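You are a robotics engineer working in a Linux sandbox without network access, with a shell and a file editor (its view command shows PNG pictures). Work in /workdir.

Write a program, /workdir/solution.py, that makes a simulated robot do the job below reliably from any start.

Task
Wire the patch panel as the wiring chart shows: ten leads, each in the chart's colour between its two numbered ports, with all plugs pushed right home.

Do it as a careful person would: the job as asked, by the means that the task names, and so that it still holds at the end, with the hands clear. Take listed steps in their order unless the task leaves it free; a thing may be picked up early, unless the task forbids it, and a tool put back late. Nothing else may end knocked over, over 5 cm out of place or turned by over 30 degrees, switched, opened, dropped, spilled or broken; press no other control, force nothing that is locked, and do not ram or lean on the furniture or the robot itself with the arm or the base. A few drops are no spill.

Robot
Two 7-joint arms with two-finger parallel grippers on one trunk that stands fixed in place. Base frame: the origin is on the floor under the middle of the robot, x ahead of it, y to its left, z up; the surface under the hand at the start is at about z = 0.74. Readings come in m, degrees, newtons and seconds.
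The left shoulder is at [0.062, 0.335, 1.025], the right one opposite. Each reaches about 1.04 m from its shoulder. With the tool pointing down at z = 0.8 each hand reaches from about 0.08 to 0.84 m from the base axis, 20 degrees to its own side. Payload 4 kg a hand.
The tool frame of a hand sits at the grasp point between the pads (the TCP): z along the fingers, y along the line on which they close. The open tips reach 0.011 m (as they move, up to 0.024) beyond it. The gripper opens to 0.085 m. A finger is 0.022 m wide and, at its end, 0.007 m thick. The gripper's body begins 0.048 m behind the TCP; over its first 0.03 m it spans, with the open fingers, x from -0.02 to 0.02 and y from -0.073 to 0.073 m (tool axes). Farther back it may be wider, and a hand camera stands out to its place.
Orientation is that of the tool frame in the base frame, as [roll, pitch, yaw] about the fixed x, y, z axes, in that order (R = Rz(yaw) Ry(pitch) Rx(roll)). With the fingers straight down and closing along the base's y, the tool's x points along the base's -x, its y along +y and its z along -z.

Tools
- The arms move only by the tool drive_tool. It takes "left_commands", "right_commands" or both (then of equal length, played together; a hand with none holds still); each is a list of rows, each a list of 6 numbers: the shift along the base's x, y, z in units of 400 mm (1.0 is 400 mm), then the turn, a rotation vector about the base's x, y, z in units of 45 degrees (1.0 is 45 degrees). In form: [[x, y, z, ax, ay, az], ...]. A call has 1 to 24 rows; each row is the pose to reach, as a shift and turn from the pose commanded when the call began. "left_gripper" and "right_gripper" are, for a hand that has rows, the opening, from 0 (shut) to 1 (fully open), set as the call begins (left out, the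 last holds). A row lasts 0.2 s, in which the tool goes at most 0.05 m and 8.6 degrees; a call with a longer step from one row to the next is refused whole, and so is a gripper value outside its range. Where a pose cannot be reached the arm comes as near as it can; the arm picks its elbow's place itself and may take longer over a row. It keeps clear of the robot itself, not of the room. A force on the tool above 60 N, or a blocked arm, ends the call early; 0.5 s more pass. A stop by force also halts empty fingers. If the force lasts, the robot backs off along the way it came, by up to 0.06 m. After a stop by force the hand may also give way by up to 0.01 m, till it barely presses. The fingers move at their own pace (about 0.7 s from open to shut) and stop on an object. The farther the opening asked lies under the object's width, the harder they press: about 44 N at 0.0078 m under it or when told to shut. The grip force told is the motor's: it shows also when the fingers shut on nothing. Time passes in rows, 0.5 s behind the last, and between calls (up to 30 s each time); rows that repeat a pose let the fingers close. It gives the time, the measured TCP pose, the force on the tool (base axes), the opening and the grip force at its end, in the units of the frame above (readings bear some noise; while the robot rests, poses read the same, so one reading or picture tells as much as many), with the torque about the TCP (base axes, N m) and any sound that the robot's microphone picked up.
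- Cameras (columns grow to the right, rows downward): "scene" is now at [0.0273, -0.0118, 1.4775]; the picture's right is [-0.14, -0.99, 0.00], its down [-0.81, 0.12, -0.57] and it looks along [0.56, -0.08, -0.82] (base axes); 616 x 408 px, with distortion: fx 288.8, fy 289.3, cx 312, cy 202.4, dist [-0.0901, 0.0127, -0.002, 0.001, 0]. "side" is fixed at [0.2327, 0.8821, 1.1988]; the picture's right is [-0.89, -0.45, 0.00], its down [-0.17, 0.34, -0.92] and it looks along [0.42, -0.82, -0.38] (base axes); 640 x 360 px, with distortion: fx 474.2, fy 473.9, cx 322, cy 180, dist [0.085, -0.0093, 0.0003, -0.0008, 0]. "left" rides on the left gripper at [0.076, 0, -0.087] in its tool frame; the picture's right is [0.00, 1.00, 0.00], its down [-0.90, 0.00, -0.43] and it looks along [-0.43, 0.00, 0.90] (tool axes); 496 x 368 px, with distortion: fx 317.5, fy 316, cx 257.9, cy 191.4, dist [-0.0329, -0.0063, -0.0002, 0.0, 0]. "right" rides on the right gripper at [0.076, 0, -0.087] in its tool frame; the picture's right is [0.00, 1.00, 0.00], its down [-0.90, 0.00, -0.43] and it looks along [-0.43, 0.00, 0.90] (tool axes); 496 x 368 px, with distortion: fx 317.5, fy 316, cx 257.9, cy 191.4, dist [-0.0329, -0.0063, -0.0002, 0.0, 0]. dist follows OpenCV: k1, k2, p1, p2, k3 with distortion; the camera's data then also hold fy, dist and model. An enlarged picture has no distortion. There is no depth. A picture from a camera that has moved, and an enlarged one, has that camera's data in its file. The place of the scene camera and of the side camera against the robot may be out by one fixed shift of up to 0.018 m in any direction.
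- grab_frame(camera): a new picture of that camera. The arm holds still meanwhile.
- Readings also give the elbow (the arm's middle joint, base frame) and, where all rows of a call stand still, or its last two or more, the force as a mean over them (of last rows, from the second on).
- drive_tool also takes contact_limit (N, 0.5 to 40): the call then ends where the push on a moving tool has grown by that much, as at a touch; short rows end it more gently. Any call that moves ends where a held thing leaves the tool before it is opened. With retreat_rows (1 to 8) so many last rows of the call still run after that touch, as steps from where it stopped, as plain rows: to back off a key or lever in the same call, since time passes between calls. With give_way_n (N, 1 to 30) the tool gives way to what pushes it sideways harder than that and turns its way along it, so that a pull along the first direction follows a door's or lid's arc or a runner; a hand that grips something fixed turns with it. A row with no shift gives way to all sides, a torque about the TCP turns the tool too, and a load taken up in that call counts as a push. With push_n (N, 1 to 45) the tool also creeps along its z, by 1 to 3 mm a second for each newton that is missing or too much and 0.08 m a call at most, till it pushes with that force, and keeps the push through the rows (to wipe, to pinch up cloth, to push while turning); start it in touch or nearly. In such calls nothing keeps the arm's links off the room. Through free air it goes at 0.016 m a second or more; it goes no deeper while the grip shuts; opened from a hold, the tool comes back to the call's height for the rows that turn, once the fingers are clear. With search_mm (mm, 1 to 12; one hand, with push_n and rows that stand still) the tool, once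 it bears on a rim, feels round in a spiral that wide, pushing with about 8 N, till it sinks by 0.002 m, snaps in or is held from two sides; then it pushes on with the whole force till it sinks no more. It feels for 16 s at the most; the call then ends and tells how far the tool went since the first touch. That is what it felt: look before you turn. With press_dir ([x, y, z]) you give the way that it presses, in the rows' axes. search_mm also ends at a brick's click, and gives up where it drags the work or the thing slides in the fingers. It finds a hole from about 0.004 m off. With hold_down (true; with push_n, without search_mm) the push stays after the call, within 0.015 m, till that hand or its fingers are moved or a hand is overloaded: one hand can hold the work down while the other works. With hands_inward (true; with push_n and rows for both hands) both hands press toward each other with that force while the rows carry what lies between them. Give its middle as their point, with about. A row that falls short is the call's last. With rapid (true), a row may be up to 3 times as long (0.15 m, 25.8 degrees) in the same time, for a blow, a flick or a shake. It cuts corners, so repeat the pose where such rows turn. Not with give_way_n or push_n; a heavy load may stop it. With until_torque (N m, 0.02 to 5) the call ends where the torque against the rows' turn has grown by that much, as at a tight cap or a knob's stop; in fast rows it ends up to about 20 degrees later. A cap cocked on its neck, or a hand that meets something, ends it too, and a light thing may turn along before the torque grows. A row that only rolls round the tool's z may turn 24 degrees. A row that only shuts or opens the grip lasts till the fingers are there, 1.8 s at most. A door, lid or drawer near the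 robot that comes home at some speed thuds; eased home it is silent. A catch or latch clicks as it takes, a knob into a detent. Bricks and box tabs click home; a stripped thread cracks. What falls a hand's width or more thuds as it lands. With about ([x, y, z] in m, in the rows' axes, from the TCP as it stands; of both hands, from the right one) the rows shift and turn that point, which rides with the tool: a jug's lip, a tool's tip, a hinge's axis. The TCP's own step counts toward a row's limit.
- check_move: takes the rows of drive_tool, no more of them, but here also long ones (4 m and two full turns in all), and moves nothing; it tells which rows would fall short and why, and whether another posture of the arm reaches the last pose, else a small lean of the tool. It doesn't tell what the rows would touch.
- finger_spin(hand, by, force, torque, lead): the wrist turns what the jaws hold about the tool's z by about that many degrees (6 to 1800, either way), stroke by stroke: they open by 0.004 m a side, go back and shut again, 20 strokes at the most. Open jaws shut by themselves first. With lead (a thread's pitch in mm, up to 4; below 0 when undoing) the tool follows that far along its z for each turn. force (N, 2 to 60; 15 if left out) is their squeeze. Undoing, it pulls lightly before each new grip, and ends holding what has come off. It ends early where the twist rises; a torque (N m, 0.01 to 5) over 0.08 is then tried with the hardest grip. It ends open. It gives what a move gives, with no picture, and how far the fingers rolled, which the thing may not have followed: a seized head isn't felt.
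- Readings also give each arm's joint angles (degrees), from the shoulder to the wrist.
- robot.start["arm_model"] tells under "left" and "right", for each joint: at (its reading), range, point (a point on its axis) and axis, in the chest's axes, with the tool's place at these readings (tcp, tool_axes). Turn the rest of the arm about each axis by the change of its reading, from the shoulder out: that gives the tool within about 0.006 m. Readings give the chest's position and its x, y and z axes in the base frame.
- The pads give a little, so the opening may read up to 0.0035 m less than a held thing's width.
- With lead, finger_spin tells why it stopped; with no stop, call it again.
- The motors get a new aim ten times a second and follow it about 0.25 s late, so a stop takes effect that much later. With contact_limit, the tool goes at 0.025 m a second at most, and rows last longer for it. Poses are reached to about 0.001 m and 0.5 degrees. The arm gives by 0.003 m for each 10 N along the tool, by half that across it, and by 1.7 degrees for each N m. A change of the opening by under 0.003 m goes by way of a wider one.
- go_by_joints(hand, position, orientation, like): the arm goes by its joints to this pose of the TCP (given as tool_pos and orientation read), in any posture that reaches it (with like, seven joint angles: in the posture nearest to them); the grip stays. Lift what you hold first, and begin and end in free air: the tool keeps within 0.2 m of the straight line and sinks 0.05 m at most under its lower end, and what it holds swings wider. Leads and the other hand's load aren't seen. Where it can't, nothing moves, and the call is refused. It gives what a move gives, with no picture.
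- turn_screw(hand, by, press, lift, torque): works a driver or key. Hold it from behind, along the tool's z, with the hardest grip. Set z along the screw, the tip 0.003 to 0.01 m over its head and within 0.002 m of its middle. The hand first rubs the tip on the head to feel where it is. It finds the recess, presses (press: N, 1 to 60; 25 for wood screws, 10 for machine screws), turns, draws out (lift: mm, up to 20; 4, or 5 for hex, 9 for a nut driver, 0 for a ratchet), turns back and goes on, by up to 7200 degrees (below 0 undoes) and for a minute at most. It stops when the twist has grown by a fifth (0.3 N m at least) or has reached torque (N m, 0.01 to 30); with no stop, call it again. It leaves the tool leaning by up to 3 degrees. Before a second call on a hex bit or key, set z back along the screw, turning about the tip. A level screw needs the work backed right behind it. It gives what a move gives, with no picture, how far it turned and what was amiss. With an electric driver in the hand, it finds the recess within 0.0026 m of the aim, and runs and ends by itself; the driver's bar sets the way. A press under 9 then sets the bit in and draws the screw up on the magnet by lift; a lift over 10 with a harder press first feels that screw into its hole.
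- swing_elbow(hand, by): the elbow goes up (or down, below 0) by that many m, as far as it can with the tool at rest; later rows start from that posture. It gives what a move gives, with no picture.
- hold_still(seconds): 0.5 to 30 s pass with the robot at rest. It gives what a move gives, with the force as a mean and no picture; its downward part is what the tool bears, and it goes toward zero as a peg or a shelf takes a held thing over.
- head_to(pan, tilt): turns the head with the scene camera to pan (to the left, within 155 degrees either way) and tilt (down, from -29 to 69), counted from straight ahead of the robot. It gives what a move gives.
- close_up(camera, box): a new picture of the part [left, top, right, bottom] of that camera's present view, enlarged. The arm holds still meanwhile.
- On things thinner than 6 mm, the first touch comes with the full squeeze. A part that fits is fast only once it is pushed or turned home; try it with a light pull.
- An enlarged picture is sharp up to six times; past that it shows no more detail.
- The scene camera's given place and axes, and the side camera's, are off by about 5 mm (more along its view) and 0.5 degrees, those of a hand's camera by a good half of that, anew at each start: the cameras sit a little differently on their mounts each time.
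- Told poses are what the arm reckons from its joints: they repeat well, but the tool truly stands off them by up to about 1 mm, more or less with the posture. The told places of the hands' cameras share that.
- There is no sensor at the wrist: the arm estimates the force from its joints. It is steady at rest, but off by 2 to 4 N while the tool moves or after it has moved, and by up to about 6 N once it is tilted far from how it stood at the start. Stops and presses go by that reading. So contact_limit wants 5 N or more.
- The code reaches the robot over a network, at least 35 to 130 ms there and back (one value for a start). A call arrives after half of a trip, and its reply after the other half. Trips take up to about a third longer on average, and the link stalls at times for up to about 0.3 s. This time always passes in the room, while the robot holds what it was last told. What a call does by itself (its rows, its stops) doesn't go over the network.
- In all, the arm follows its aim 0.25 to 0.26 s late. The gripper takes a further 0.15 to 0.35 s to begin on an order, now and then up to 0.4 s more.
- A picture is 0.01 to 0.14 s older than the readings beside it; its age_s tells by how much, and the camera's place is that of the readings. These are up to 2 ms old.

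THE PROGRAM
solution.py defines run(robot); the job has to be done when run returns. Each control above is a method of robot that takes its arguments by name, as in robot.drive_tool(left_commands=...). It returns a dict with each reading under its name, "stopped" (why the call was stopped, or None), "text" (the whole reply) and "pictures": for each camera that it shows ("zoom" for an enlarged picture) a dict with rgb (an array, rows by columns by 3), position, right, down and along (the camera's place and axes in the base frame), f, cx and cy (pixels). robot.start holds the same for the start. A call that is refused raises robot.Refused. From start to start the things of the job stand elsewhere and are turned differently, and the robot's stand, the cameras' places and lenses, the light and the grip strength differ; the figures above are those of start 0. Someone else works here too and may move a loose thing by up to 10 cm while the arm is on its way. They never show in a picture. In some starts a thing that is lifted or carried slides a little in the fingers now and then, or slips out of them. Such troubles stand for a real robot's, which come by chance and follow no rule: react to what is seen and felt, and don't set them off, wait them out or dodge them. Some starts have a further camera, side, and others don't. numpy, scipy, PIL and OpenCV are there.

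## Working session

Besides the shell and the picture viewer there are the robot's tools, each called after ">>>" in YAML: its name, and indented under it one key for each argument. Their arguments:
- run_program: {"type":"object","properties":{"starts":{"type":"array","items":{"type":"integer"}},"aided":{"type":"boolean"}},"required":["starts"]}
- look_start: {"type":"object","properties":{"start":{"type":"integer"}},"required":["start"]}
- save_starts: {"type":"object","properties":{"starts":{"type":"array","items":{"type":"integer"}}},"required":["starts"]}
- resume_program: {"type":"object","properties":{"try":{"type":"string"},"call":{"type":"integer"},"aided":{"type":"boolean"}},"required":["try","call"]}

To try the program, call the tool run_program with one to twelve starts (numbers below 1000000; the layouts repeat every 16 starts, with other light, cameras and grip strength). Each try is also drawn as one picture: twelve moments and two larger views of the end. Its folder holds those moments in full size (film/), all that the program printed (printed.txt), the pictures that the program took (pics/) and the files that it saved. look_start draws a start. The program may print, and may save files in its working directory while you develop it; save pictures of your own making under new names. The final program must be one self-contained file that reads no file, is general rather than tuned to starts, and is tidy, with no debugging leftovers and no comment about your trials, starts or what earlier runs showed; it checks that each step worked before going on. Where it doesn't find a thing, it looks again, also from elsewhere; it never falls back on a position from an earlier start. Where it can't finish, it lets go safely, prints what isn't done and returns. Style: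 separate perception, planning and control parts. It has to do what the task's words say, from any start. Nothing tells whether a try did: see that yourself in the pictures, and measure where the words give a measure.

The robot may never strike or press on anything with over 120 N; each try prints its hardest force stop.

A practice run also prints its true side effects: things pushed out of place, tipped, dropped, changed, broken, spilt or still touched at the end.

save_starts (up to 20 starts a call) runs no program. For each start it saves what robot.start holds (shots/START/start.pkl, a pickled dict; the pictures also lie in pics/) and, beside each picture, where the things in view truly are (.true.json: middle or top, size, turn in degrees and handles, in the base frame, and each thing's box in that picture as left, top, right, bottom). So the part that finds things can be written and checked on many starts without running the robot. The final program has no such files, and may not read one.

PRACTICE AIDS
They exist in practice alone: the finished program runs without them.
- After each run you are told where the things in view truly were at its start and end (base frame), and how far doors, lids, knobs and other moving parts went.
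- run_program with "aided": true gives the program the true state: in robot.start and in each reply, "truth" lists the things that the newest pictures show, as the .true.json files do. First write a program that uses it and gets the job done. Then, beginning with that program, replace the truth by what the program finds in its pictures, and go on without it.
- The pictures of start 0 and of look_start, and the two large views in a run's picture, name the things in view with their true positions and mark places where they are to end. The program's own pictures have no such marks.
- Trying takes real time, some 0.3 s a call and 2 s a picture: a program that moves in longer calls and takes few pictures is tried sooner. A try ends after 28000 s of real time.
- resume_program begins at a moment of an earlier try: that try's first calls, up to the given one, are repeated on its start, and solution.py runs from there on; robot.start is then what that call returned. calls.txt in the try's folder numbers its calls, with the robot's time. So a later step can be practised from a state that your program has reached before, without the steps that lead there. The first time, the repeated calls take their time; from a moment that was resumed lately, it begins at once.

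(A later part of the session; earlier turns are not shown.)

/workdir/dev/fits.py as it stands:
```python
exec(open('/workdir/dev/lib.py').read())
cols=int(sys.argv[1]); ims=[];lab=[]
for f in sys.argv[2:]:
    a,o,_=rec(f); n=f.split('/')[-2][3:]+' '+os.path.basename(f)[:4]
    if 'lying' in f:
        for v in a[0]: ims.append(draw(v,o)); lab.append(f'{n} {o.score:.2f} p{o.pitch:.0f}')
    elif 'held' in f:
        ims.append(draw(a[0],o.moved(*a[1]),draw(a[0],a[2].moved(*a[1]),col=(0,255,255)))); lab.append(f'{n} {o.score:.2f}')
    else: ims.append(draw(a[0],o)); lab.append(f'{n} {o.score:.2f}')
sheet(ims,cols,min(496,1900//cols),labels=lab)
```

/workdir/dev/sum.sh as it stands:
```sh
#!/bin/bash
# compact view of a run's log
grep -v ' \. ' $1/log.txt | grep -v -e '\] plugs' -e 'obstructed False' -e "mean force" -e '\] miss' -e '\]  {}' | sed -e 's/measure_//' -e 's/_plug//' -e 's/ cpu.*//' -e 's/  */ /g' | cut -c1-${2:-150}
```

```bash
cd /workdir && cat src/p7_control.py
```

```text
# ======================================================================================
# Control
# ======================================================================================

class Setback(Exception):
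    """A step has not worked."""


class Arm:
    """One arm with its gripper and its camera."""

    def __init__(self, robot, hand):
        self.robot, self.hand, self.side = robot, hand, SIDES[hand]
        self.kinematics = Kinematics(robot.start, hand)
        self.reading = robot.start
        self.lens = View(robot.start["pictures"][hand])
        self.aim = self.pose
        self.trim = np.zeros(6)
        self.panel = None

    def read(self, name):
        return self.reading[f"{self.hand}_{name}"]

    @property
    def pose(self):
        return np.array(self.read("tool_pos")), Rotation.from_euler("xyz", self.read("orientation"), degrees=True).as_matrix()

    def reaches(self, *poses):
        return all(self.kinematics.posture(pose) is not None for pose in poses)

    def note_arrival(self, pose):
        """Keeps track of the pose that the arm is told to hold: the next rows count from it."""
        arrived = not self.reading["stopped"] and np.linalg.norm(self.pose[0] - pose[0]) < 0.003
        self.aim = pose if arrived else self.pose
        return arrived

    def drive(self, poses, opening=None, **options):
        """One call of the robot's drive through these poses; True if it ended at the last."""
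        position, axes = self.aim
        rows = [[*(place - position) / 0.4, *Rotation.from_matrix(goal @ axes.T).as_rotvec(degrees=True) / 45.0]
                for place, goal in poses]
        options[f"{self.hand}_commands"] = np.array(rows).tolist()
        if opening is not None:
            options[f"{self.hand}_gripper"] = opening / FULL_OPENING
        self.reading = self.robot.drive_tool(**options)
        return self.note_arrival(poses[-1])

    def check_stop(self):
        if self.reading["stopped"]:
            raise Setback(f"the {self.hand} arm was stopped ({self.reading['stopped'].split(';')[0]})")

    def move(self, *poses, opening=None, step=0.03, rest=1):
        """Moves through free air along straight lines."""
        rows = rows_through(self.aim, list(poses), step) + [poses[-1]] * rest
        for first in range(0, len(rows), 24):
            part = rows[first:first + 24]
            if not self.drive(part, opening):
                self.check_stop()
                self.drive(rows_through(self.aim, part[-1:], step)[:24])
                self.check_stop()
            if np.linalg.norm(self.pose[0] - part[-1][0]) > 0.012:
                raise Setback(f"the {self.hand} arm fell short of its aim")

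    def travel(self, pose):
        """Moves by the joints, high above the work, into a posture with room to move on."""
        joints = self.kinematics.posture(pose)
        like = {} if joints is None else {"like": joints.tolist()}
        self.reading = self.robot.go_by_joints(
            hand=self.hand, position=pose[0].tolist(),
            orientation=Rotation.from_matrix(pose[1]).as_euler("xyz", degrees=True).tolist(), **like)
        self.note_arrival(pose)
        self.check_stop()

    def rise(self, height):
        if self.aim[0][2] < height - 0.005:
            self.move(raised(self.aim, height - self.aim[0][2]), rest=0)

    def go(self, pose, opening=None):
        """Goes straight to a pose that is near, or else up, across and down."""
        joints = self.kinematics.posture(pose)
        if (joints is None or np.abs(joints - self.read("joint angles")).max() > 35.0
                or np.linalg.norm((pose[0] - self.aim[0])[:2]) > 0.1):
            height = TABLE_Z + PANEL_HEIGHT + 0.125
            self.rise(height)
            self.travel(raised(pose, max(0.0, height - pose[0][2])))
        self.move(pose, opening=opening)

    def feel(self, pose, limit):
        """Moves slowly towards a pose until something resists; True if it did."""
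        return not self.drive(rows_through(self.aim, [pose], 0.004)[:24], contact_limit=limit)

    def press(self, force, **options):
        """Pushes straight down with this force; True if something snapped."""
        self.drive([self.aim] * 4, push_n=force, press_dir=[0.0, 0.0, -1.0], **options)
        self.aim = self.pose
        note(self.reading["text"][:0], {k: v for k, v in self.reading.items() if "mean" in k})
        return "snap" in str(self.reading.get("heard"))

    def set_fingers(self, opening):
        self.drive([self.aim], opening)

    def holds_plug(self):
        return abs(self.read("width") - 2 * BODY_RADIUS) < 0.0015 and self.read("grasp_force") > 10.0

    def look(self, target=None, zoom=1.0):
        """A picture from the hand's camera, enlarged round a point if one is given."""
        if target is None:
            return View(self.robot.grab_frame(camera=self.hand)["pictures"][self.hand], self.trim)
        position, axes = self.pose
        x, y, z = (target - position - axes @ CAMERA_PLACE) @ axes @ turn([0, 1, 0], -CAMERA_TILT)
        pixel = self.lens.middle + self.lens.focal * [y / z, -x / z]
        return View(close_up(self.robot, self.hand, pixel, self.lens.size, zoom), self.trim)


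def close_up(robot, camera, pixel, size, zoom):
    half = size / zoom / 2
    middle = np.clip(pixel, half, size - half)
    return robot.close_up(camera=camera, box=[*(middle - half).tolist(), *(middle + half).tolist()])["pictures"]["zoom"]


class Job:
    """The wiring, step by step."""

    # Where a loose plug is looked for: ahead of and outward from the panel's middle, and the camera's height.
    ZONES = {"side": (-0.09, 0.36, 0.40), "front": (-0.13, 0.06, 0.34), "panel": (-0.03, 0.0, 0.36)}

    def __init__(self, robot):
        self.robot = robot
        self.arms = {hand: Arm(robot, hand) for hand in SIDES}
        self.links = []
        self.filled = {}
        self.awkward = []

    def other(self, arm):
        return next(other for other in self.arms.values() if other is not arm)

    # ---- getting to know the bench --------------------------------------------------

    def park(self, arm):
        arm.go((np.array([0.40, 0.5 * arm.side, 1.08]), tool_frame(180.0, 115.0)))

    def survey(self):
        """Finds the panel and reads the chart with the head's camera."""
        panel = None
        for pan, tilt in ((5.0, 50.0), (0.0, 42.0), (18.0, 52.0), (-15.0, 52.0), (5.0, 60.0)):
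            self.robot.head_to(pan=pan, tilt=tilt)
            scene = View(self.robot.grab_frame(camera="scene")["pictures"]["scene"])
            panel = find_panel(scene, (0.56, 0.05), (0.22, 0.35), 0.002)
            for zoom in (2.5, 2.0) if panel else ():
                picture = close_up(self.robot, "scene", scene.project(chart_plane(panel)[0]), scene.size, zoom)
                self.links = read_chart(View(picture), panel) or []
                if self.links:
                    return panel
        raise Setback("the chart could not be read" if panel else "the panel was not found")

    def calibrate(self, arm, rough):
        """Measures the panel and the hand camera's mounting from three sides."""
        for distance in (0.33, 0.37, 0.30):
            arm.go(viewpoint(rough.point(0.0, 0.02 * arm.side), rough.yaw + 180.0, 115.0, distance))
            first = arm.look()
            panel = find_panel(first, rough.centre, (0.06, 0.06), 0.0015)
            if panel is None:
                continue
            pictures = [first.picture]
            panel, trim, _ = calibrate(pictures, panel, np.zeros(6))
            for left, pitch in ((0.09, 105.0), (0.13, 150.0)):
                pose = panel.point(-0.015, left * arm.side, 0.085), tool_frame(panel.yaw + 95.0 * arm.side, pitch)
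                arm.go(pose) if len(pictures) == 1 else arm.move(pose)
                pictures.append(arm.look().picture)
            for _ in range(2):
                panel, trim, counts = calibrate(pictures, panel, trim)
            if min(counts) >= 6:
                arm.panel, arm.trim = panel, trim
                return
        raise Setback(f"the {arm.hand} camera did not see the sockets")

    # ---- finding plugs --------------------------------------------------------------

    def usable(self, arm, *poses):
        return arm.reaches(*poses) and all(clearance(pose, arm.panel, self.filled) > 0.0 for pose in poses)

    def views_of(self, arm, target, azimuth, distance, asides, pitches):
        """The first set of viewpoints for a target that the arm can take."""
        for further in (0.0, 0.04, 0.08):
            for pitch in pitches:
                poses = [viewpoint(target, azimuth, pitch, distance + further, aside) for aside in asides]
                if self.usable(arm, *poses):
                    return poses
        raise Setback(f"the {arm.hand} arm cannot look at that place")

    def overlook(self, arm, ahead, left, distance, on_panel=False, azimuth=180.0):
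        """A map of the table round a place given relative to the panel."""
        target = arm.panel.point(ahead, left, -PANEL_HEIGHT)
        pose, = self.views_of(arm, target, arm.panel.yaw + azimuth, distance, [0.0], (100.0, 90.0, 80.0, 70.0))
        arm.go(pose, PICK_OPENING)
        return TableMap(arm.look(), arm.panel, target, (distance * 1.1, distance * 1.4), on_panel)

    def inspect(self, arm, guess):
        """Measures a plug from close by; returns it with the last view, or None if it is no plug."""
        azimuth = guess.azimuth + (0.0 if abs(wrapped(guess.azimuth - 180.0)) < 110.0 else 180.0)
        poses = self.views_of(arm, guess.centre, azimuth, 0.19, (0.03, -0.03), (90.0, 80.0, 100.0, 70.0, 112.0, 125.0))
        arm.go(poses[0])
        first = arm.look(guess.centre, 2.0)
        on_panel = bool(arm.panel.covers(guess.centre))
        plugs = TableMap(first, arm.panel, guess.centre, (0.16, 0.16), on_panel).plugs(guess.colour)
        if not plugs:
            return None
        guess = min(plugs, key=lambda plug: np.linalg.norm(plug.centre - guess.centre) - 0.01 * plug.axis @ guess.axis)
        arm.move(poses[1])
        second = arm.look(guess.centre, 2.5)
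        plug = measure_lying_plug([first, second], guess, arm.panel.centre[2] if on_panel else arm.panel.table_z)
        return (plug, (first, second)) if plug.score > 0.55 and abs(plug.pitch) < 65.0 else None

    def find_loose_plug(self, arm, colour, zone):
        """Looks in `zone`, then everywhere else. Returns the arm that found a plug, the plug, its views and a map."""
        other = self.other(arm)
        places = [(arm, zone)] + [place for place in ((arm, "side"), (arm, "front"), (other, "side"), (other, "front"),
                                                     (arm, "panel")) if place != (arm, zone)]
        for looker, name in places + places:
            self.stand_aside(self.other(looker))
            ahead, outward, distance = self.ZONES[name]
            table = self.overlook(looker, ahead, outward * looker.side, distance, name == "panel")
            for guess in sorted(table.plugs(colour), key=lambda plug: self.awkwardness(plug, table))[:3]:
                found = self.inspect(looker, guess)
                if found:
                    return looker, *found, table
        raise Setback(f"no loose {colour} lead was found")

    def awkwardness(self, plug, table):
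        failures = sum(np.linalg.norm(plug.centre - place) < 0.03 for place in self.awkward)
        crowding = table.at(table.clutter, plugging_grasp(plug).footprint(), 0.0).mean()
        return 0.4 * failures + 0.3 * plug.axis[0] + crowding - plug.score

    def stand_aside(self, arm):
        """Keeps an idle arm on its own side, out of the other's way."""
        if arm.panel.local(arm.pose[0])[1] * arm.side < 0.3 or arm.pose[0][2] < arm.panel.centre[2] + 0.1:
            ahead, outward, distance = self.ZONES["side"]
            target = arm.panel.point(ahead, outward * arm.side, -PANEL_HEIGHT)
            arm.go(self.views_of(arm, target, arm.panel.yaw + 180.0, distance, [0.0], (100.0, 90.0, 80.0, 70.0))[0])

    # ---- handling plugs -------------------------------------------------------------

    def grip(self, arm, grasp):
        """Closes the fingers on a plug; returns where it is in the tool frame."""
        self.awkward.append(grasp.plug.centre)
        arm.move(raised(grasp.pose, 0.04), raised(grasp.pose, 0.013), opening=PICK_OPENING)
        if arm.feel(grasp.pose, 9.0) and arm.pose[0][2] > grasp.pose[0][2] + 0.0012:
            raise Setback("something lies under the fingers")
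        arm.set_fingers(0.0)
        if not arm.holds_plug():
            raise Setback("the fingers did not close on the plug alone")
        return grasp.held

    def put_down(self, arm, pose):
        arm.move(raised(pose, 0.008))
        arm.feel(pose, 8.0)
        arm.set_fingers(PICK_OPENING)
        arm.move(raised(arm.aim, 0.05), rest=0)

    def free_place(self, arm, plug, grasp, table):
        """The pose that puts a gripped plug where it can be taken for inserting; None if there is none nearby."""
        for place in shifted_plugs(plug):
            goal, pose = plugging_grasp(place), (grasp.pose[0] + place.centre - plug.centre, grasp.pose[1])
            patch = level_grid(place.centre, 0.06, 0.058, 0.002, place.azimuth).reshape(-1, 3)
            offsets = patch - plug.centre
            own = (np.abs(offsets @ heading(plug.azimuth + 90.0)) < 0.009) & (offsets @ plug.axis < 0.03)
            if (table.at(table.surface, patch, False).all() and table.at(table.clutter, patch[~own], 1.0).max() < 0.4
                    and self.usable(arm, goal.pose, pose)):
                return pose
        return None

    def take_lead(self, arm, colour):
        """Grips a loose lead of this colour by one plug, first moving it if it lies badly or out of reach."""
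        zone = "side"
        for _ in range(8):
            holder, plug, views, table = self.find_loose_plug(arm, colour, zone)
            grasp = plugging_grasp(plug)
            crowded = obstructed(views, grasp)
            tries = sum(np.linalg.norm(plug.centre - place) < 0.01 for place in self.awkward)
            direct = not crowded and tries < 2 and self.usable(holder, grasp.pose, raised(grasp.pose, 0.04))
            if holder is arm and direct:
                return self.grip(arm, grasp)
            if not direct:
                depth = 0.0017 + 0.0007 * (tries % 3) if crowded or tries else 0.0045
                grasp = next((move for move in moving_grasps(plug, depth) if self.usable(holder, move.pose)), None)
                if grasp is None:
                    self.awkward.append(plug.centre)
                    continue
            nearby = self.free_place(arm, plug, grasp, table) if holder is arm and tries < 3 else None
            held = self.grip(holder, grasp)
            if nearby is not None:
                arm.move(raised(grasp.pose, 0.02), raised(nearby, 0.02), step=0.015, rest=0)
                self.put_down(arm, nearby)
            else:
                self.stage(holder, held)
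                zone = "front"
        raise Setback(f"the {colour} lead could not be taken")

    def stage(self, arm, held):
        """Lays the held lead out in front of the panel."""
        arm.move(*lift_path(arm.pose, held, arm.panel), rest=0)
        path = staging_path(held, arm.panel, arm.side)
        arm.travel(path[0])
        arm.move(path[0], rest=4)
        arm.move(*path[1:-1], step=0.02, rest=0)
        self.put_down(arm, raised(path[-1], -0.003))

    def take_second_plug(self, arm, link):
        """Grips the plug that lies in front of the panel once the lead's TESTER end is in."""
        left = arm.panel.local(arm.panel.socket(TESTER, link.ports[TESTER]))[1] + 0.03 * arm.side
        for distance in (0.22, 0.32):
            table = self.overlook(arm, -0.14, left, distance, azimuth=145.0 * arm.side)
            home = arm.panel.socket(TESTER, link.ports[TESTER])
            for guess in table.plugs(link.colour):
                found = np.linalg.norm(guess.centre - home) < CABLE_LENGTH + 0.05 and self.inspect(arm, guess)
                if found:
                    grasp = plugging_grasp(found[0])
                    if not self.usable(arm, grasp.pose):
                        raise Setback("the second plug lies badly")
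                    return self.grip(arm, grasp)
        raise Setback("the second plug was not found")

    def insert(self, arm, held, row, port):
        """Puts the held plug into a socket, pushes it home and lets go."""
        socket = arm.panel.socket(row, port)
        blank = socket - heading(arm.panel.yaw) * (0.045 if row == TESTER else 0.055)
        blank = blank + heading(arm.panel.yaw + 90.0) * 0.015 * arm.side + UP * 0.025
        for _ in range(3):
            arm.move(holding(held, blank, plugging_axes(held, arm.panel, arm.side)))
            if not arm.holds_plug():
                raise Setback("the plug has left the fingers")
            held = measure_held_plug(arm.look(held.moved(*arm.pose).centre, 4.0), arm.pose, held)
            axes = plugging_axes(held, arm.panel, arm.side)
            arm.move(holding(held, socket + UP * 0.014, axes), holding(held, socket + UP * 0.004, axes), step=0.02)
            miss = (arm.pose[0] - arm.aim[0]) * [1, 1, 0]
            note("miss", miss * 1000)
            snapped = False
            if arm.feel(holding(held, socket - UP * 0.007, axes), 9.0):
                snapped = arm.press(15.0, search_mm=4.0)
            if held.moved(*arm.pose).tip[2] < socket[2] - 0.004:
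                break
            arm.move(raised(arm.aim, 0.02), rest=0)
        else:
            raise Setback("the pin did not find the socket")
        snapped |= arm.press(26.0)
        self.filled[row, port] = held.colour
        proud = held.moved(*arm.pose).face[2] - socket[2]
        note("pushed", row, port, snapped, round(proud * 1000, 1), (held.moved(*arm.pose).tip - socket)[:2] * 1000)
        arm.set_fingers(RELEASE_OPENING)
        position, axes = arm.pose
        arm.move((position - axes[:, 2] * 0.05 + UP * 0.015, axes))
        measure_seated_plug(arm.look(socket + UP * 0.015, 3.0), Plug(held.colour, socket + UP * BODY_LENGTH / 2, -UP))
        arm.move((position - axes[:, 2] * 0.09 + UP * 0.06, axes), rest=0)

    def let_go(self, arm):
        arm.set_fingers(PICK_OPENING)
        arm.move(raised(arm.aim, 0.05), rest=0)

    def wire(self, arm, link):
        fixture, tester = link.ports
        self.awkward = []
        for _ in range(3):
            try:
                if (TESTER, tester) not in self.filled:
                    held = self.take_lead(arm, link.colour)
                    self.stand_aside(self.other(arm))
                    arm.move(*lift_path(arm.pose, held, arm.panel), rest=0)
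                    path = laying_path(held, arm.panel, tester, arm.side)
                    arm.travel(path[0])
                    arm.move(*path[:3], rest=3)
                    arm.move(*path[3:], step=0.02, rest=0)
                    self.insert(arm, held, TESTER, tester)
                held = self.take_second_plug(arm, link)
                arm.move(*closing_path(arm.pose, held, arm.panel, fixture, arm.side), step=0.02, rest=0)
                self.insert(arm, held, FIXTURE, fixture)
                return
            except (Setback, self.robot.Refused) as trouble:
                print(f"{link}: {trouble}")
                for each in self.arms.values():
                    if each.pose[0][2] < each.panel.centre[2] + 0.1 or each.read("width") < 0.02:
                        self.let_go(each)

    def prepare(self):
        for arm in self.arms.values():
            arm.rise(1.08)
            self.park(arm)
        rough = self.survey()
        for arm in self.arms.values():
            self.calibrate(arm, rough)
            self.stand_aside(arm)

    def run(self):
        if not self.links:
            self.prepare()
        for hand, link in plan_order(self.links):
            if (FIXTURE, link.ports[FIXTURE]) not in self.filled:
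                self.wire(self.arms[hand], link)
        for arm in self.arms.values():
            self.park(arm)


def run(robot):
    Job(robot).run()
```

```bash
cd /workdir && ls runs | tail; dev/sum.sh runs/012_start0 140 | head -150
```

```text
010_start11
010_start12
010_start26
010_start3
011_start0
011_start3
012_start0
012_start11
012_start12
012_start3
[16 43s] calibrated left Panel(centre=array([ 0.5791, -0.0189, 0.7848]), yaw=np.float64(0.02081763299195774)) [-1.0012 0.8655 -0.7209 2.9422
[27 70s] calibrated right Panel(centre=array([ 0.5778, -0.0208, 0.7852]), yaw=np.float64(0.037479933433709534)) [-0.6783 2.8602 0.078 -0.562
[30 79s] === WIRE left green lead, TESTER 7 to FIXTURE 6 checkpoint 30
[36 86s] lying green [0.4678 0.2723 0.7454] az -177 pitch -0 low -0.4 score 0.88 
[45 106s] held green score 0.83 dtip ax 1.0 n -1.2 y -0.9 rot 0.8 
[48 111s] pushed 1 7 True -0.3 [-0.1051 -0.4928]
[52 114s] seated green d [-0.3578 -0.0643 -0.8127] score 0.86 
[60 126s] lying green [ 0.4396 -0.0092 0.7539] az 147 pitch 30 low -1.0 score 0.87 
[66 136s] held green score 0.83 dtip ax 0.2 n -1.4 y -0.9 rot -1.5 
[69 141s] pushed 0 6 True 0.2 [ 0.311 -0.4368]
[73 145s] seated green d [-0.3563 -0.0622 -0.9231] score 0.86 
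[76 146s] === WIRE right red lead, TESTER 8 to FIXTURE 7 checkpoint 76
[85 159s] lying red [ 0.4556 -0.2407 0.7466] az 173 pitch -1 low 0.2 score 0.89 truth-est [ 0.4304 0.4837 -0.6431]
[94 180s] held red score 0.90 dtip ax -0.3 n 1.8 y 0.3 rot 1.9 truth-est [-0.4564 0.92 0.4995]
[97 184s] pushed 1 8 False 1.1 [0.6679 0.5522]
[101 188s] seated red d [ 0.1692 -0.0289 1.6588] score 0.88 truth-est [0.1432 0.7819 2.7891]
[109 200s] lying red [ 0.4302 -0.1035 0.751 ] az -146 pitch 21 low -0.2 score 0.88 truth-est [ 0.3069 1.5579 -0.2456]
[115 209s] held red score 0.90 dtip ax -0.2 n 0.5 y 0.3 rot -0.8 truth-est [ 0.4075 0.8601 -0.2373]
[118 214s] pushed 0 7 True -0.2 [0.2629 0.6348]
[122 218s] seated red d [ 0.1252 -0.0215 -0.514 ] score 0.88 truth-est [ 0.1641 0.8408 -0.2109]
[125 219s] === WIRE right black lead, TESTER 9 to FIXTURE 8 checkpoint 125
[132 230s] lying black [ 0.4861 -0.3269 0.7457] az 174 pitch -1 low -0.8 score 0.84 
[141 250s] held black score 0.89 dtip ax 0.3 n 0.6 y 0.4 rot 2.8 
[144 255s] pushed 1 9 True -1.2 [0.4063 0.2656]
[148 259s] seated black d [ 0.2951 -0.0472 -3.3822] score 0.70 
[156 270s] lying black [ 0.439 -0.1306 0.7549] az -145 pitch 30 low -0.3 score 0.84 
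[162 280s] held black score 0.87 dtip ax -0.3 n 0.1 y 0.3 rot -0.9 
[165 285s] pushed 0 8 True -0.0 [0.3112 0.648 ]
[169 289s] seated black d [-0.0173 0.003 -1.818 ] score 0.72 
[172 291s] === WIRE right blue lead, TESTER 10 to FIXTURE 9 checkpoint 172
[186 313s] lying blue [0.5003 0.317 0.7457] az -166 pitch 0 low -0.1 score 0.81 truth-est [-0.4105 -0.5112 0.3339]
[208 356s] lying blue [0.4157 0.12 0.7455] az 75 pitch -0 low -0.7 score 0.78 truth-est [-0.272 2.0604 0.5088]
[213 371s] REFUSED go_by_joints it found no way there; nothing moved
[213 371s] PRINT blue lead, TESTER 10 to FIXTURE 9: it found no way there; nothing moved
[226 395s] lying blue [ 0.4103 -0.0511 0.7465] az -85 pitch -3 low -0.4 score 0.80 truth-est [-0.458 1.0416 0.4313]
[235 415s] held blue score 0.87 dtip ax 0.5 n -0.4 y 0.7 rot 0.1 truth-est [-0.1326 0.104 1.2645]
[238 420s] pushed 1 10 True -1.5 [0.6037 0.5128]
[242 424s] seated blue d [ 0.1177 -0.0199 -0.5112] score 0.85 truth-est [ 0.1013 0.7819 -0.2109]
[252 440s] lying blue [ 0.448 -0.1408 0.7503] az -103 pitch 22 low -1.5 score 0.81 truth-est [0.4445 1.6359 0.4476]
[258 450s] held blue score 0.89 dtip ax 0.4 n -0.3 y 0.3 rot -1.5 truth-est [0.1015 0.1463 0.9071]
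[261 454s] pushed 0 9 True -1.0 [0.3386 0.9774]
[265 458s] seated blue d [-0.0304 0.0052 -0.1312] score 0.77 truth-est [ 0.1222 0.8407 -0.2109]
[268 460s] === WIRE right green lead, TESTER 11 to FIXTURE 11 checkpoint 268
[276 473s] lying green [ 0.3983 -0.3541 0.7475] az 147 pitch 3 low 0.5 score 0.87 truth-est [ 1.3778 0.0343 -0.3501]
[285 494s] held green score 0.89 dtip ax -0.2 n 1.5 y 0.5 rot 0.7 truth-est [0.3918 0.4948 0.65 ]
[288 499s] pushed 1 11 True -0.8 [0.3931 0.7439]
[292 503s] seated green d [ 0.0273 -0.0047 -0.1565] score 0.86 truth-est [ 0.0804 0.7819 -0.2109]
[300 514s] lying green [ 0.4373 -0.189 0.7528] az -147 pitch 26 low -0.8 score 0.87 truth-est [1.2384 0.9803 0.1219]
[306 524s] held green score 0.87 dtip ax 0.3 n -0.1 y 0.5 rot -0.9 truth-est [-0.2415 0.5826 0.0892]
[309 528s] pushed 0 11 True -0.7 [-0.0093 0.7754]
[313 532s] seated green d [-0.3574 0.0617 -0.1367] score 0.86 truth-est [ 0.0803 0.8407 -0.2109]
[316 534s] === WIRE right yellow lead, TESTER 12 to FIXTURE 12 checkpoint 316
[323 545s] lying yellow [ 0.4752 -0.4104 0.7458] az -178 pitch -0 low -0.5 score 0.88 
[332 565s] held yellow score 0.89 dtip ax -0.1 n 0.2 y 0.4 rot 0.7 
[335 569s] pushed 1 12 True -1.2 [0.2476 0.8756]
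[339 573s] seated yellow d [ 0.1338 -0.0226 -1.0206] score 0.86 
[347 584s] lying yellow [ 0.4387 -0.2284 0.7535] az -157 pitch 27 low -0.2 score 0.87 
[353 594s] held yellow score 0.89 dtip ax -0.0 n 0.5 y 0.4 rot -0.2 
[356 599s] pushed 0 12 True -0.5 [0.2181 0.7359]
[360 602s] seated yellow d [-0.2415 0.0429 -0.1167] score 0.88 
[363 604s] === WIRE left black lead, TESTER 5 to FIXTURE 5 checkpoint 363
[372 618s] lying black [0.4542 0.1952 0.7455] az -176 pitch -2 low -0.9 score 0.72 truth-est [-0.2428 -1.062 0.4318]
[381 639s] held black score 0.75 dtip ax -0.0 n -2.1 y -0.5 rot -4.1 truth-est [-0.5235 -0.6167 -0.6996]
[385 648s] pushed 1 5 True 1.9 [-0.267 -0.3126]
[389 651s] seated black d [-0.4255 -0.071 -2.4499] score 0.69 truth-est [-1.0702 -1.0865 1.2094]
[398 664s] lying black [0.4407 0.0626 0.7542] az 145 pitch 31 low -0.8 score 0.86 truth-est [-0.2585 -1.5877 -0.1737]
[404 673s] held black score 0.78 dtip ax 0.1 n -1.6 y -0.9 rot -1.4 truth-est [-0.1943 -1.1179 0.5519]
[407 678s] pushed 0 5 True -0.7 [ 0.1428 -0.0407]
[411 682s] seated black d [-0.2719 -0.047 -2.9272] score 0.71 truth-est [-1.0702 -1.0538 0.2094]
[414 684s] === WIRE left yellow lead, TESTER 3 to FIXTURE 4 checkpoint 414
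[429 708s] lying yellow [ 0.4319 -0.4848 0.7467] az 179 pitch -1 low 0.3 score 0.88 truth-est [ 1.1077 -0.2433 -0.733 ]
[451 750s] lying yellow [ 0.4157 -0.1621 0.7455] az -67 pitch -0 low -0.3 score 0.85 truth-est [-1.5007 -1.0404 0.4643]
[461 781s] held yellow score 0.81 dtip ax 0.3 n -0.2 y -0.9 rot 1.4 truth-est [-0.3651 -1.1241 0.4265]
[464 785s] pushed 1 3 True -0.4 [ 0.0485 -0.5013]
[468 789s] seated yellow d [-0.4923 -0.0862 -0.4681] score 0.85 truth-est [-1.0469 -1.0865 0.2094]
[476 800s] lying yellow [0.413 0.1376 0.7471] az 132 pitch 6 low -0.1 score 0.87 truth-est [-0.6461 -1.0314 0.1142]
[482 810s] held yellow score 0.85 dtip ax 0.5 n -0.3 y -0.7 rot 0.9 truth-est [-1.2429 -1.5853 0.3278]
[485 815s] pushed 0 4 True -0.2 [ 0.1826 -0.9207]
[489 818s] seated yellow d [-0.2825 -0.0484 -0.6567] score 0.88 truth-est [-1.0586 -1.0538 0.2094]
[492 820s] === WIRE left blue lead, TESTER 2 to FIXTURE 3 checkpoint 492
[499 831s] lying blue [0.4129 0.3527 0.7453] az -166 pitch -0 low -0.5 score 0.81 
[508 852s] held blue score 0.79 dtip ax 1.4 n -2.1 y -1.0 rot -0.1 
[511 856s] pushed 1 2 True -0.5 [-0.1006 -0.0167]
[515 860s] seated blue d [-0.5543 -0.0993 -0.8557] score 0.84 
[523 871s] lying blue [0.4414 0.1541 0.7545] az 144 pitch 32 low -1.2 score 0.80 
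[529 881s] held blue score 0.81 dtip ax 0.5 n -1.9 y -0.8 rot -2.8 
[532 886s] pushed 0 3 True -0.1 [ 0.5784 -0.1081]
[536 890s] seated blue d [ 0.0384 0.0066 -0.3937] score 0.76 
[539 891s] === WIRE left red lead, TESTER 1 to FIXTURE 2 checkpoint 539
[546 902s] lying red [0.5089 0.4015 0.7467] az -170 pitch -1 low 0.8 score 0.89 
[555 923s] held red score 0.89 dtip ax 0.4 n 0.7 y -0.5 rot 2.0 
[558 928s] pushed 1 1 True 0.1 [-0.5225 -0.6122]
[562 932s] seated red d [-0.691 -0.1178 -0.5774] score 0.87 
[570 943s] lying red [0.4401 0.1825 0.7541] az 145 pitch 30 low -0.5 score 0.89 
[576 953s] held red score 0.86 dtip ax 0.5 n -0.8 y -0.7 rot -0.6 
[579 957s] pushed 0 2 True 0.1 [ 0.357 -0.214]
[583 962s] seated red d [-0.1234 -0.0215 -0.8536] score 0.88 
```

```bash
cd /workdir && sed -n '/^\[93 /,/^\[102 /p' runs/012_start0/log.txt | cut -c1-330; echo; sed -n '/^\[380 /,/^\[390 /p' runs/012_start0/log.txt | cut -c1-330; echo; sed -n '/^\[114 /,/^\[122 /p' runs/012_start0/log.txt | cut -c1-330
```

```text
[93 180s]   . drive r [0.5742, -0.1046, 0.8495] F [0.4, 0.2, -1.7] w 0.0117 q [-44, 91, -84, 101, 53, 33, 46]  
[94 180s] measure_held_plug red score 0.90 dtip ax -0.3 n 1.8 y 0.3 rot 1.9 truth-est [-0.4564  0.92    0.4995] cpu 0.3
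[95 182s]   . drive r [0.619, -0.0905, 0.8291] F [0.7, 1.3, -2.0] w 0.0117 q [-38, 93, -85, 91, 52, 37, 49]  
[95 182s] miss [ 0.2111 -0.4749  0.    ]
[96 183s]   . drive r [0.6191, -0.0899, 0.8195] F [-0.9, 1.1, 0.5] w 0.0117 q [-38, 94, -85, 91, 53, 37, 50] {'contact_limit': 9.0} 
[97 184s]   . drive r [0.6192, -0.0904, 0.8115] F [-5.1, -0.3, 21.2] w 0.0117 q [-39, 95, -85, 90, 53, 36, 52] {'push_n': 26.0} 
[97 184s]  {'left_mean force': [0.08, -3.21, 2.97], 'right_mean force': [-2.93, -0.89, 13.37]}
[97 184s] pushed 1 8 False 1.1 [0.6679 0.5522]
[98 186s]   . drive r [0.619, -0.0907, 0.8123] F [2.0, 0.1, -2.6] w 0.0205 q [-39, 95, -85, 90, 52, 36, 52] {'right_gripper': 0.24705882352941178} 
[99 188s]   . drive r [0.611, -0.133, 0.8392] F [-2.3, -0.3, 0.6] w 0.0205 q [-44, 92, -86, 92, 50, 41, 53]  
[100 188s]   . drive r [0.6116, -0.1328, 0.8527] F [0.5, -0.4, -1.5] w 0.0205 q [-44, 92, -88, 92, 49, 41, 53]  
[101 188s] measure_seated_plug red d [ 0.1692 -0.0289  1.6588] score 0.88 truth-est [0.1432 0.7819 2.7891] cpu 0.2
[102 190s]   . drive r [0.6055, -0.1676, 0.9182] F [0.8, -0.1, -1.3] w 0.0205 q [-48, 87, -93, 92, 44, 48, 52]  

[380 639s]   . drive l [0.5754, 0.0651, 0.849] F [-2.7, -2.2, 0.1] w 0.0121 q [-39, 91, -85, 101, 59, 30, 39]  
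[381 639s] measure_held_plug black score 0.75 dtip ax -0.0 n -2.1 y -0.5 rot -4.1 truth-est [-0.5235 -0.6167 -0.6996] cpu 0.4
[382 642s]   . drive l [0.6197, 0.0507, 0.8263] F [-3.7, -4.4, 0.1] w 0.0121 q [-36, 99, -88, 91, 57, 34, 49]  
[382 642s] miss [-0.1336  0.2471 -0.    ]
[383 643s]   . drive l [0.6196, 0.0513, 0.8224] F [-1.5, -1.7, 1.9] w 0.0121 q [-36, 100, -88, 91, 57, 34, 49] {'contact_limit': 9.0} {'stopped': "stopped in row 3 (left hand): LIMIT"}
[384 646s]   . drive l [0.6192, 0.0528, 0.8143] F [-1.0, -4.3, -1.5] w 0.0121 q [-36, 102, -89, 90, 56, 34, 53] {'push_n': 15.0, 'search_mm': 4.0} {'stopped': 'stopped in row 4 (left hand): it sank and bears again, or is held from two sides; the commanded pose is now the measured one', 'the left tool went since the first touch':
[384 646s]  {'left_mean force': [-3.55, -0.9, 8.09], 'right_mean force': [-0.74, 1.21, 0.03]}
[385 648s]   . drive l [0.6191, 0.0522, 0.8092] F [-2.7, -5.0, 18.1] w 0.0121 q [-37, 104, -89, 90, 56, 34, 55] {'push_n': 26.0} {'heard': 'snap'}
[385 648s]  {'left_mean force': [-3.57, -2.36, 15.74], 'right_mean force': [0.96, 2.87, -0.41]}
[385 648s] pushed 1 5 True 1.9 [-0.267  -0.3126]
[386 649s]   . drive l [0.6191, 0.0521, 0.809] F [-1.1, -4.2, 1.1] w 0.0205 q [-37, 104, -89, 90, 56, 34, 55] {'left_gripper': 0.24705882352941178} 
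[387 650s]   . drive l [0.6113, 0.0986, 0.8309] F [-1.5, -6.2, -1.4] w 0.0205 q [-42, 102, -90, 92, 53, 39, 55]  
[388 651s]   . drive l [0.6115, 0.0969, 0.8433] F [-1.7, -3.8, 0.6] w 0.0205 q [-42, 101, -91, 92, 52, 38, 55]  
[389 651s] measure_seated_plug black d [-0.4255 -0.071  -2.4499] score 0.69 truth-est [-1.0702 -1.0865  1.2094] cpu 0.5
[390 653s]   . drive l [0.605, 0.1334, 0.904] F [-1.6, -4.8, 0.3] w 0.0205 q [-46, 96, -96, 93, 49, 44, 53]  

[114 209s]   . drive r [0.4745, -0.0725, 0.8494] F [-0.1, 0.6, -1.5] w 0.0121 q [-45, 83, -76, 120, 74, 15, 19]  
[115 209s] measure_held_plug red score 0.90 dtip ax -0.2 n 0.5 y 0.3 rot -0.8 truth-est [ 0.4075  0.8601 -0.2373] cpu 0.3
[116 211s]   . drive r [0.5284, -0.0583, 0.8283] F [-0.9, -0.6, -2.3] w 0.0121 q [-41, 92, -81, 110, 71, 24, 28]  
[116 211s] miss [-0.341  0.39   0.   ]
[117 212s]   . drive r [0.5286, -0.0584, 0.819] F [-1.9, 0.2, 3.6] w 0.0121 q [-41, 93, -80, 110, 72, 23, 29] {'contact_limit': 9.0} 
[118 214s]   . drive r [0.5286, -0.0588, 0.8094] F [-1.2, -2.5, 17.6] w 0.0121 q [-42, 95, -79, 109, 72, 22, 31] {'push_n': 26.0} {'heard': 'snap'}
[118 214s]  {'left_mean force': [-0.55, -1.72, 0.55], 'right_mean force': [-0.99, -2.07, 11.93]}
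[118 214s] pushed 0 7 True -0.2 [0.2629 0.6348]
[119 216s]   . drive r [0.5285, -0.0589, 0.8093] F [1.7, -0.3, -0.6] w 0.0211 q [-42, 95, -79, 109, 72, 22, 31] {'right_gripper': 0.24705882352941178} 
[120 217s]   . drive r [0.5201, -0.1023, 0.8359] F [0.6, 1.3, -0.8] w 0.0211 q [-48, 94, -84, 111, 66, 29, 35]  
[121 218s]   . drive r [0.5213, -0.1023, 0.8482] F [0.9, 1.7, -2.8] w 0.0211 q [-48, 94, -85, 111, 64, 30, 36]  
[122 218s] measure_seated_plug red d [ 0.1252 -0.0215 -0.514 ] score 0.88 truth-est [ 0.1641  0.8408 -0.2109] cpu 0.3
```

```bash
cd /workdir && for s in 3 11 12; do echo "--- $s"; dev/sum.sh runs/012_start$s 140 | grep -e pushed -e seated -e PRINT -e held -e REFUSED | cut -c1-125; done
```

```text
--- 3
[46 108s] held green score 0.85 dtip ax 1.0 n -0.8 y -0.8 rot 0.8 
[49 112s] pushed 1 7 True -0.9 [ 0.6964 -0.3203]
[53 116s] seated green d [-0.171 -0.0297 -0.6302] score 0.87 
[67 137s] held green score 0.88 dtip ax 0.6 n -1.2 y -0.5 rot -0.2 
[70 141s] pushed 0 6 True -1.1 [ 0.2948 -0.5956]
[74 145s] seated green d [-0.202 -0.0353 -0.6336] score 0.87 
[95 182s] held red score 0.90 dtip ax 0.2 n 1.0 y -0.0 rot 1.5 truth-est [-0.9864 0.5493 1.6212]
[98 186s] pushed 1 8 False 0.4 [0.854 1.1759]
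[102 190s] seated red d [ 0.0367 -0.0063 0.9213] score 0.87 truth-est [-0.374 0.1491 2.5882]
[116 212s] held red score 0.88 dtip ax 0.4 n 0.0 y -0.1 rot -0.5 truth-est [-0.3811 0.7169 1.5386]
[119 216s] pushed 0 7 True -1.5 [0.9063 0.9272]
[123 220s] seated red d [ 0.7764 -0.1334 -1.9415] score 0.88 truth-est [-0.412 0.0424 0.5882]
[142 255s] held black score 0.92 dtip ax 0.1 n 1.2 y -0.5 rot 2.9 
[145 260s] pushed 1 9 True -0.6 [0.2158 0.4644]
[149 264s] seated black d [-0.0605 0.0104 -3.2171] score 0.70 
[163 285s] held black score 0.89 dtip ax -0.2 n -0.2 y -0.3 rot -1.1 
[166 289s] pushed 0 8 True -1.8 [0.4183 0.088 ]
[170 293s] seated black d [ 0.8229 -0.1404 -3.7859] score 0.71 
[218 382s] held blue score 0.90 dtip ax 0.4 n 0.3 y -0.1 rot 0.5 truth-est [ 0.1083 -0.2326 1.8815]
[221 387s] pushed 1 10 True -0.8 [0.0474 0.8822]
[225 391s] seated blue d [-0.7306 0.1239 -0.3204] score 0.88 truth-est [-0.2981 0.149 0.5882]
[239 412s] held blue score 0.83 dtip ax -0.2 n 0.6 y -0.3 rot -1.5 truth-est [-0.5894 0.6392 1.2383]
[242 417s] pushed 0 9 True -0.7 [0.1311 0.9406]
[246 420s] seated blue d [ 0.7619 -0.1311 -1.3125] score 0.85 truth-est [-0.3361 0.0424 0.5882]
[265 453s] held green score 0.90 dtip ax 0.1 n 0.9 y -0.5 rot 1.3 truth-est [ 0.3054 -0.491 0.9179]
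[268 458s] pushed 1 11 True -0.8 [-0.1596 1.0115]
[272 462s] seated green d [-0.7061 0.1217 -0.1978] score 0.87 truth-est [-0.2602 0.149 0.5882]
[286 482s] held green score 0.87 dtip ax 0.1 n 0.2 y -0.3 rot -0.9 truth-est [-0.5837 0.6424 1.1005]
[289 487s] pushed 0 11 True -1.0 [0.0062 1.0329]
[293 490s] seated green d [-0.3885 0.0649 0.1468] score 0.87 truth-est [-0.2603 0.0423 0.5882]
[312 523s] held yellow score 0.89 dtip ax 0.3 n 1.0 y -0.3 rot 2.0 
[315 528s] pushed 1 12 True -0.6 [-0.5375 1.188 ]
[319 531s] seated yellow d [-1.1437 0.1861 1.2325] score 0.82 
[333 552s] held yellow score 0.89 dtip ax -0.1 n 0.4 y -0.4 rot -0.6 
[336 556s] pushed 0 12 True -0.9 [-0.4681 0.9479]
[340 560s] seated yellow d [-0.7677 0.1324 0.2633] score 0.87 
[361 597s] held black score 0.89 dtip ax 0.6 n -0.5 y -0.5 rot 1.8 truth-est [-0.8263 -0.5162 -0.3034]
[364 602s] pushed 1 5 True 0.4 [ 0.0166 -0.003 ]
[368 605s] seated black d [-0.024 -0.0042 -3.6959] score 0.71 truth-est [-0.6783 0.1509 0.2303]
[382 626s] held black score 0.90 dtip ax 0.5 n -0.5 y -0.0 rot 1.2 truth-est [-0.1957 -1.1071 0.8056]
[385 631s] pushed 0 5 True -1.5 [-0.0397 -1.3513]
[389 634s] seated black d [-0.1469 -0.0248 -3.0153] score 0.71 truth-est [-0.6785 -0.0207 0.2303]
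[438 735s] held yellow score 0.86 dtip ax 0.2 n 0.6 y -0.6 rot 1.1 truth-est [-0.2183 -0.5133 0.6108]
[441 740s] pushed 1 3 True -0.7 [ 0.2237 -0.3877]
[445 744s] seated yellow d [-0.2723 -0.0484 -0.6791] score 0.86 truth-est [-0.8003 0.151 0.2303]
[453 755s] PRINT yellow lead, TESTER 3 to FIXTURE 4: the second plug lies badly
[461 762s] PRINT yellow lead, TESTER 3 to FIXTURE 4: the second plug lies badly
[469 768s] PRINT yellow lead, TESTER 3 to FIXTURE 4: the second plug lies badly
[491 802s] held blue score 0.87 dtip ax 0.9 n -1.8 y -0.7 rot -1.5 
[494 806s] pushed 1 2 True -1.5 [ 0.4168 -0.1706]
[498 810s] seated blue d [-0.5266 -0.0908 -0.9765] score 0.88 
[512 832s] held blue score 0.80 dtip ax 0.9 n -1.4 y -0.4 rot -0.8 
[515 836s] pushed 0 3 True -1.2 [-0.1804 -0.7258]
[519 840s] seated blue d [-0.389 -0.0683 -0.3469] score 0.79 
[539 873s] held red score 0.89 dtip ax 0.5 n -0.1 y -0.3 rot 0.7 
[542 878s] pushed 1 1 True -0.9 [-0.0643 -0.4643]
[546 882s] seated red d [-0.3789 -0.0631 -0.7133] score 0.88 
[560 903s] held red score 0.88 dtip ax 0.6 n -1.0 y -0.7 rot -0.8 
[563 908s] pushed 0 2 True -1.3 [ 0.137 -0.3547]
[567 911s] seated red d [-0.4914 -0.086 -0.7336] score 0.89 
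--- 11
[47 108s] held green score 0.88 dtip ax 1.0 n -1.3 y -0.6 rot -0.7 
[50 112s] pushed 1 7 True -0.7 [-0.0323 -0.6389]
[54 116s] seated green d [-0.435 -0.0776 -0.8301] score 0.87 
[68 137s] held green score 0.89 dtip ax 0.7 n -1.2 y -0.5 rot -1.5 
[71 142s] pushed 0 6 True -0.6 [-0.0409 -1.1115]
[75 146s] seated green d [-0.3582 -0.0638 -0.7612] score 0.87 
[96 184s] held red score 0.90 dtip ax -0.1 n 1.1 y -0.2 rot 1.4 truth-est [-2.8237 -0.648 -0.0348]
[99 188s] pushed 1 8 True -0.3 [ 1.2274 -0.709 ]
[103 192s] seated red d [ 1.1566 -0.2242 -1.9055] score 0.88 truth-est [-2.0351 -1.3705 -0.277 ]
[117 214s] held red score 0.90 dtip ax -0.2 n 0.5 y -0.0 rot 0.1 truth-est [-3.6704 -1.3432 -0.846 ]
[120 218s] pushed 0 7 True 0.3 [1.4197 0.4376]
[124 222s] seated red d [ 1.1822 -0.2207 0.2284] score 0.88 truth-est [-2.1558 -1.7081 -0.277 ]
[144 258s] held black score 0.92 dtip ax -0.5 n 1.9 y -0.1 rot 1.5 
[147 263s] pushed 1 9 True -0.6 [ 1.5316 -0.521 ]
[151 267s] seated black d [ 1.6439 -0.3136 -5.3919] score 0.69 
[165 289s] held black score 0.88 dtip ax -0.3 n 0.4 y 0.2 rot -0.7 
[168 294s] pushed 0 8 True -0.3 [ 1.5691 -0.1593]
[172 297s] seated black d [ 1.229 -0.2311 -2.7181] score 0.72 
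[221 406s] held blue score 0.91 dtip ax -0.2 n 1.0 y -0.1 rot 0.4 
[224 410s] pushed 1 10 True -0.7 [ 1.2444 -0.5161]
[228 414s] seated blue d [ 0.8783 -0.1661 -2.2277] score 0.88 
[242 437s] held blue score 0.68 dtip ax -0.6 n -2.8 y -0.2 rot -7.6 
[246 447s] pushed 0 9 False 5.0 [ 0.9622 -1.8711]
[250 451s] seated blue d [ 0.779 -0.1379 4.2482] score 0.85 
[271 488s] held green score 0.89 dtip ax 0.1 n 1.2 y -0.3 rot 0.6 truth-est [-3.2201 0.2568 -0.1548]
[274 493s] pushed 1 11 True -0.0 [ 1.0716 -0.765 ]
[278 497s] seated green d [ 1.1461 -0.2123 -3.0754] score 0.89 truth-est [-1.6748 -1.3712 -0.277 ]
[292 518s] held green score 0.90 dtip ax -0.2 n 0.6 y -0.3 rot 0.4 truth-est [-2.9684 -1.2612 -0.1527]
[295 523s] pushed 0 11 True -0.9 [ 1.5828 -0.5065]
[299 527s] seated green d [ 1.5526 -0.3025 -1.9933] score 0.88 truth-est [-1.6754 -1.709 -0.277 ]
[319 562s] held yellow score 0.71 dtip ax -0.9 n -1.2 y 0.0 rot -6.4 truth-est [-3.0075 -0.1948 -1.5225]
[323 572s] pushed 1 12 False 5.6 [ 1.2181 -3.0264]
[327 576s] seated yellow d [ 1.1272 -0.2052 2.3971] score 0.87 truth-est [-1.5547 -1.3714 4.723 ]
[342 599s] held yellow score 0.89 dtip ax 0.0 n 0.4 y 0.1 rot 0.6 truth-est [-2.9257 -0.043 0.1556]
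[345 604s] pushed 0 12 True -0.6 [ 1.5263 -0.524 ]
[349 607s] seated yellow d [ 1.3445 -0.2576 -2.5523] score 0.88 truth-est [-1.5553 -1.7092 -0.277 ]
[370 646s] held black score 0.90 dtip ax 0.4 n -0.6 y -0.4 rot 0.3 truth-est [ 0.2669 -0.0068 0.1265]
[373 650s] pushed 1 5 True 0.2 [ 0.0099 -0.4965]
[377 654s] seated black d [-0.1677 -0.0302 -3.1032] score 0.73 truth-est [-0.7207 -0.6027 -0.1934]
[391 676s] held black score 0.89 dtip ax 0.6 n -0.6 y -0.3 rot 1.3 truth-est [-0.0227 -0.9872 1.1791]
[394 681s] pushed 0 5 True -1.0 [-0.228 -0.5214]
[398 686s] seated black d [-0.2279 -0.041 -3.1194] score 0.69 truth-est [-0.7208 -0.4766 -0.1934]
[447 780s] held yellow score 0.88 dtip ax 1.0 n -1.1 y -0.4 rot -0.1 
[450 785s] pushed 1 3 True -0.5 [-0.1247 -0.3605]
[454 789s] seated yellow d [-0.4431 -0.0801 -0.6989] score 0.86 
[470 815s] held yellow score 0.89 dtip ax 0.1 n -1.3 y -0.3 rot 0.4 
[473 820s] pushed 0 4 True -2.1 [-0.4874 -0.6348]
[477 823s] seated yellow d [-0.4832 -0.0901 -1.3082] score 0.88 
[497 857s] held blue score 0.88 dtip ax 1.2 n -0.8 y -0.3 rot -0.1 truth-est [-0.5125 -0.0823 1.2039]
[500 862s] pushed 1 2 True -0.8 [ 0.0454 -0.8431]
[504 865s] seated blue d [-0.178 -0.0324 -0.5399] score 0.84 truth-est [-0.5862 -0.6026 -0.1934]
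[518 886s] held blue score 0.88 dtip ax 0.9 n -1.6 y -0.5 rot -1.8 truth-est [-0.0052 -0.6534 1.113 ]
[521 891s] pushed 0 3 True -1.2 [ 0.4459 -0.3666]
[525 895s] seated blue d [-0.1219 -0.0216 -1.1131] score 0.76 truth-est [-0.6312 -0.4765 -0.1934]
[545 929s] held red score 0.90 dtip ax 0.6 n 0.1 y -0.3 rot 1.5 
[548 934s] pushed 1 1 True -0.4 [ 0.0832 -0.4342]
[552 937s] seated red d [-0.2016 -0.0364 -0.3308] score 0.88 
[566 959s] held red score 0.88 dtip ax 0.5 n -1.0 y -0.6 rot -0.4 
[569 963s] pushed 0 2 True -0.8 [ 0.125 -0.4294]
[573 967s] seated red d [-0.2691 -0.0483 -1.1463] score 0.89 
--- 12
[47 108s] held green score 0.89 dtip ax 0.7 n -0.6 y 0.7 rot 1.4 
[50 112s] pushed 1 7 True -0.8 [ 0.1661 -0.2036]
[54 116s] seated green d [-0.2069 -0.0372 -1.7856] score 0.87 
[68 137s] held green score 0.88 dtip ax 0.2 n -1.6 y 0.7 rot -0.5 
[71 142s] pushed 0 6 True -1.7 [ 0.4802 -0.4264]
[75 145s] seated green d [ 0.0837 0.0147 -1.1783] score 0.87 
[96 181s] held red score 0.90 dtip ax 0.0 n 0.3 y 0.2 rot 0.7 truth-est [ 0.393 -0.748 1.4828]
[99 185s] pushed 1 8 True -1.3 [0.8906 0.6182]
[103 189s] seated red d [ 0.6618 -0.1161 -0.9885] score 0.87 truth-est [ 0.6349 -0.5404 -0.2148]
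[117 212s] held red score 0.90 dtip ax -0.2 n 0.0 y 0.1 rot -1.1 truth-est [ 0.6043 -0.0724 0.7653]
[120 217s] pushed 0 7 True -0.7 [0.9019 1.3391]
[124 220s] seated red d [ 0.2431 -0.0424 -0.1152] score 0.88 truth-est [ 0.7368 -0.2525 -0.2148]
[144 257s] held black score 0.93 dtip ax -0.0 n 1.3 y -0.1 rot 2.6 
[147 262s] pushed 1 9 True -1.0 [0.3212 0.4503]
[151 265s] seated black d [ 0.2939 -0.0534 -3.8699] score 0.69 
[165 288s] held black score 0.88 dtip ax -0.2 n 0.1 y 0.3 rot -0.8 
[168 293s] pushed 0 8 True -0.1 [0.6877 1.2226]
[172 297s] seated black d [ 0.4929 -0.0863 -2.0857] score 0.70 
[217 380s] PRINT blue lead, TESTER 10 to FIXTURE 9: the right arm fell short of its aim
```

```bash
cd /workdir && python3 dev/fits.py 4 runs/012_start11/0242*held*.pkl runs/012_start11/0319*held*.pkl runs/012_start0/0381*held*.pkl runs/012_start0/0094*held*.pkl runs/012_start11/0221*held*.pkl runs/012_start11/0342*held*.pkl runs/012_start0/0404*held*.pkl runs/012_start0/0508*held*.pkl runs/012_start3/0095*held*.pkl runs/012_start3/0142*held*.pkl runs/012_start0/0529*held*.pkl runs/012_start12/0047*held*.pkl
```

```text
(no output)
```

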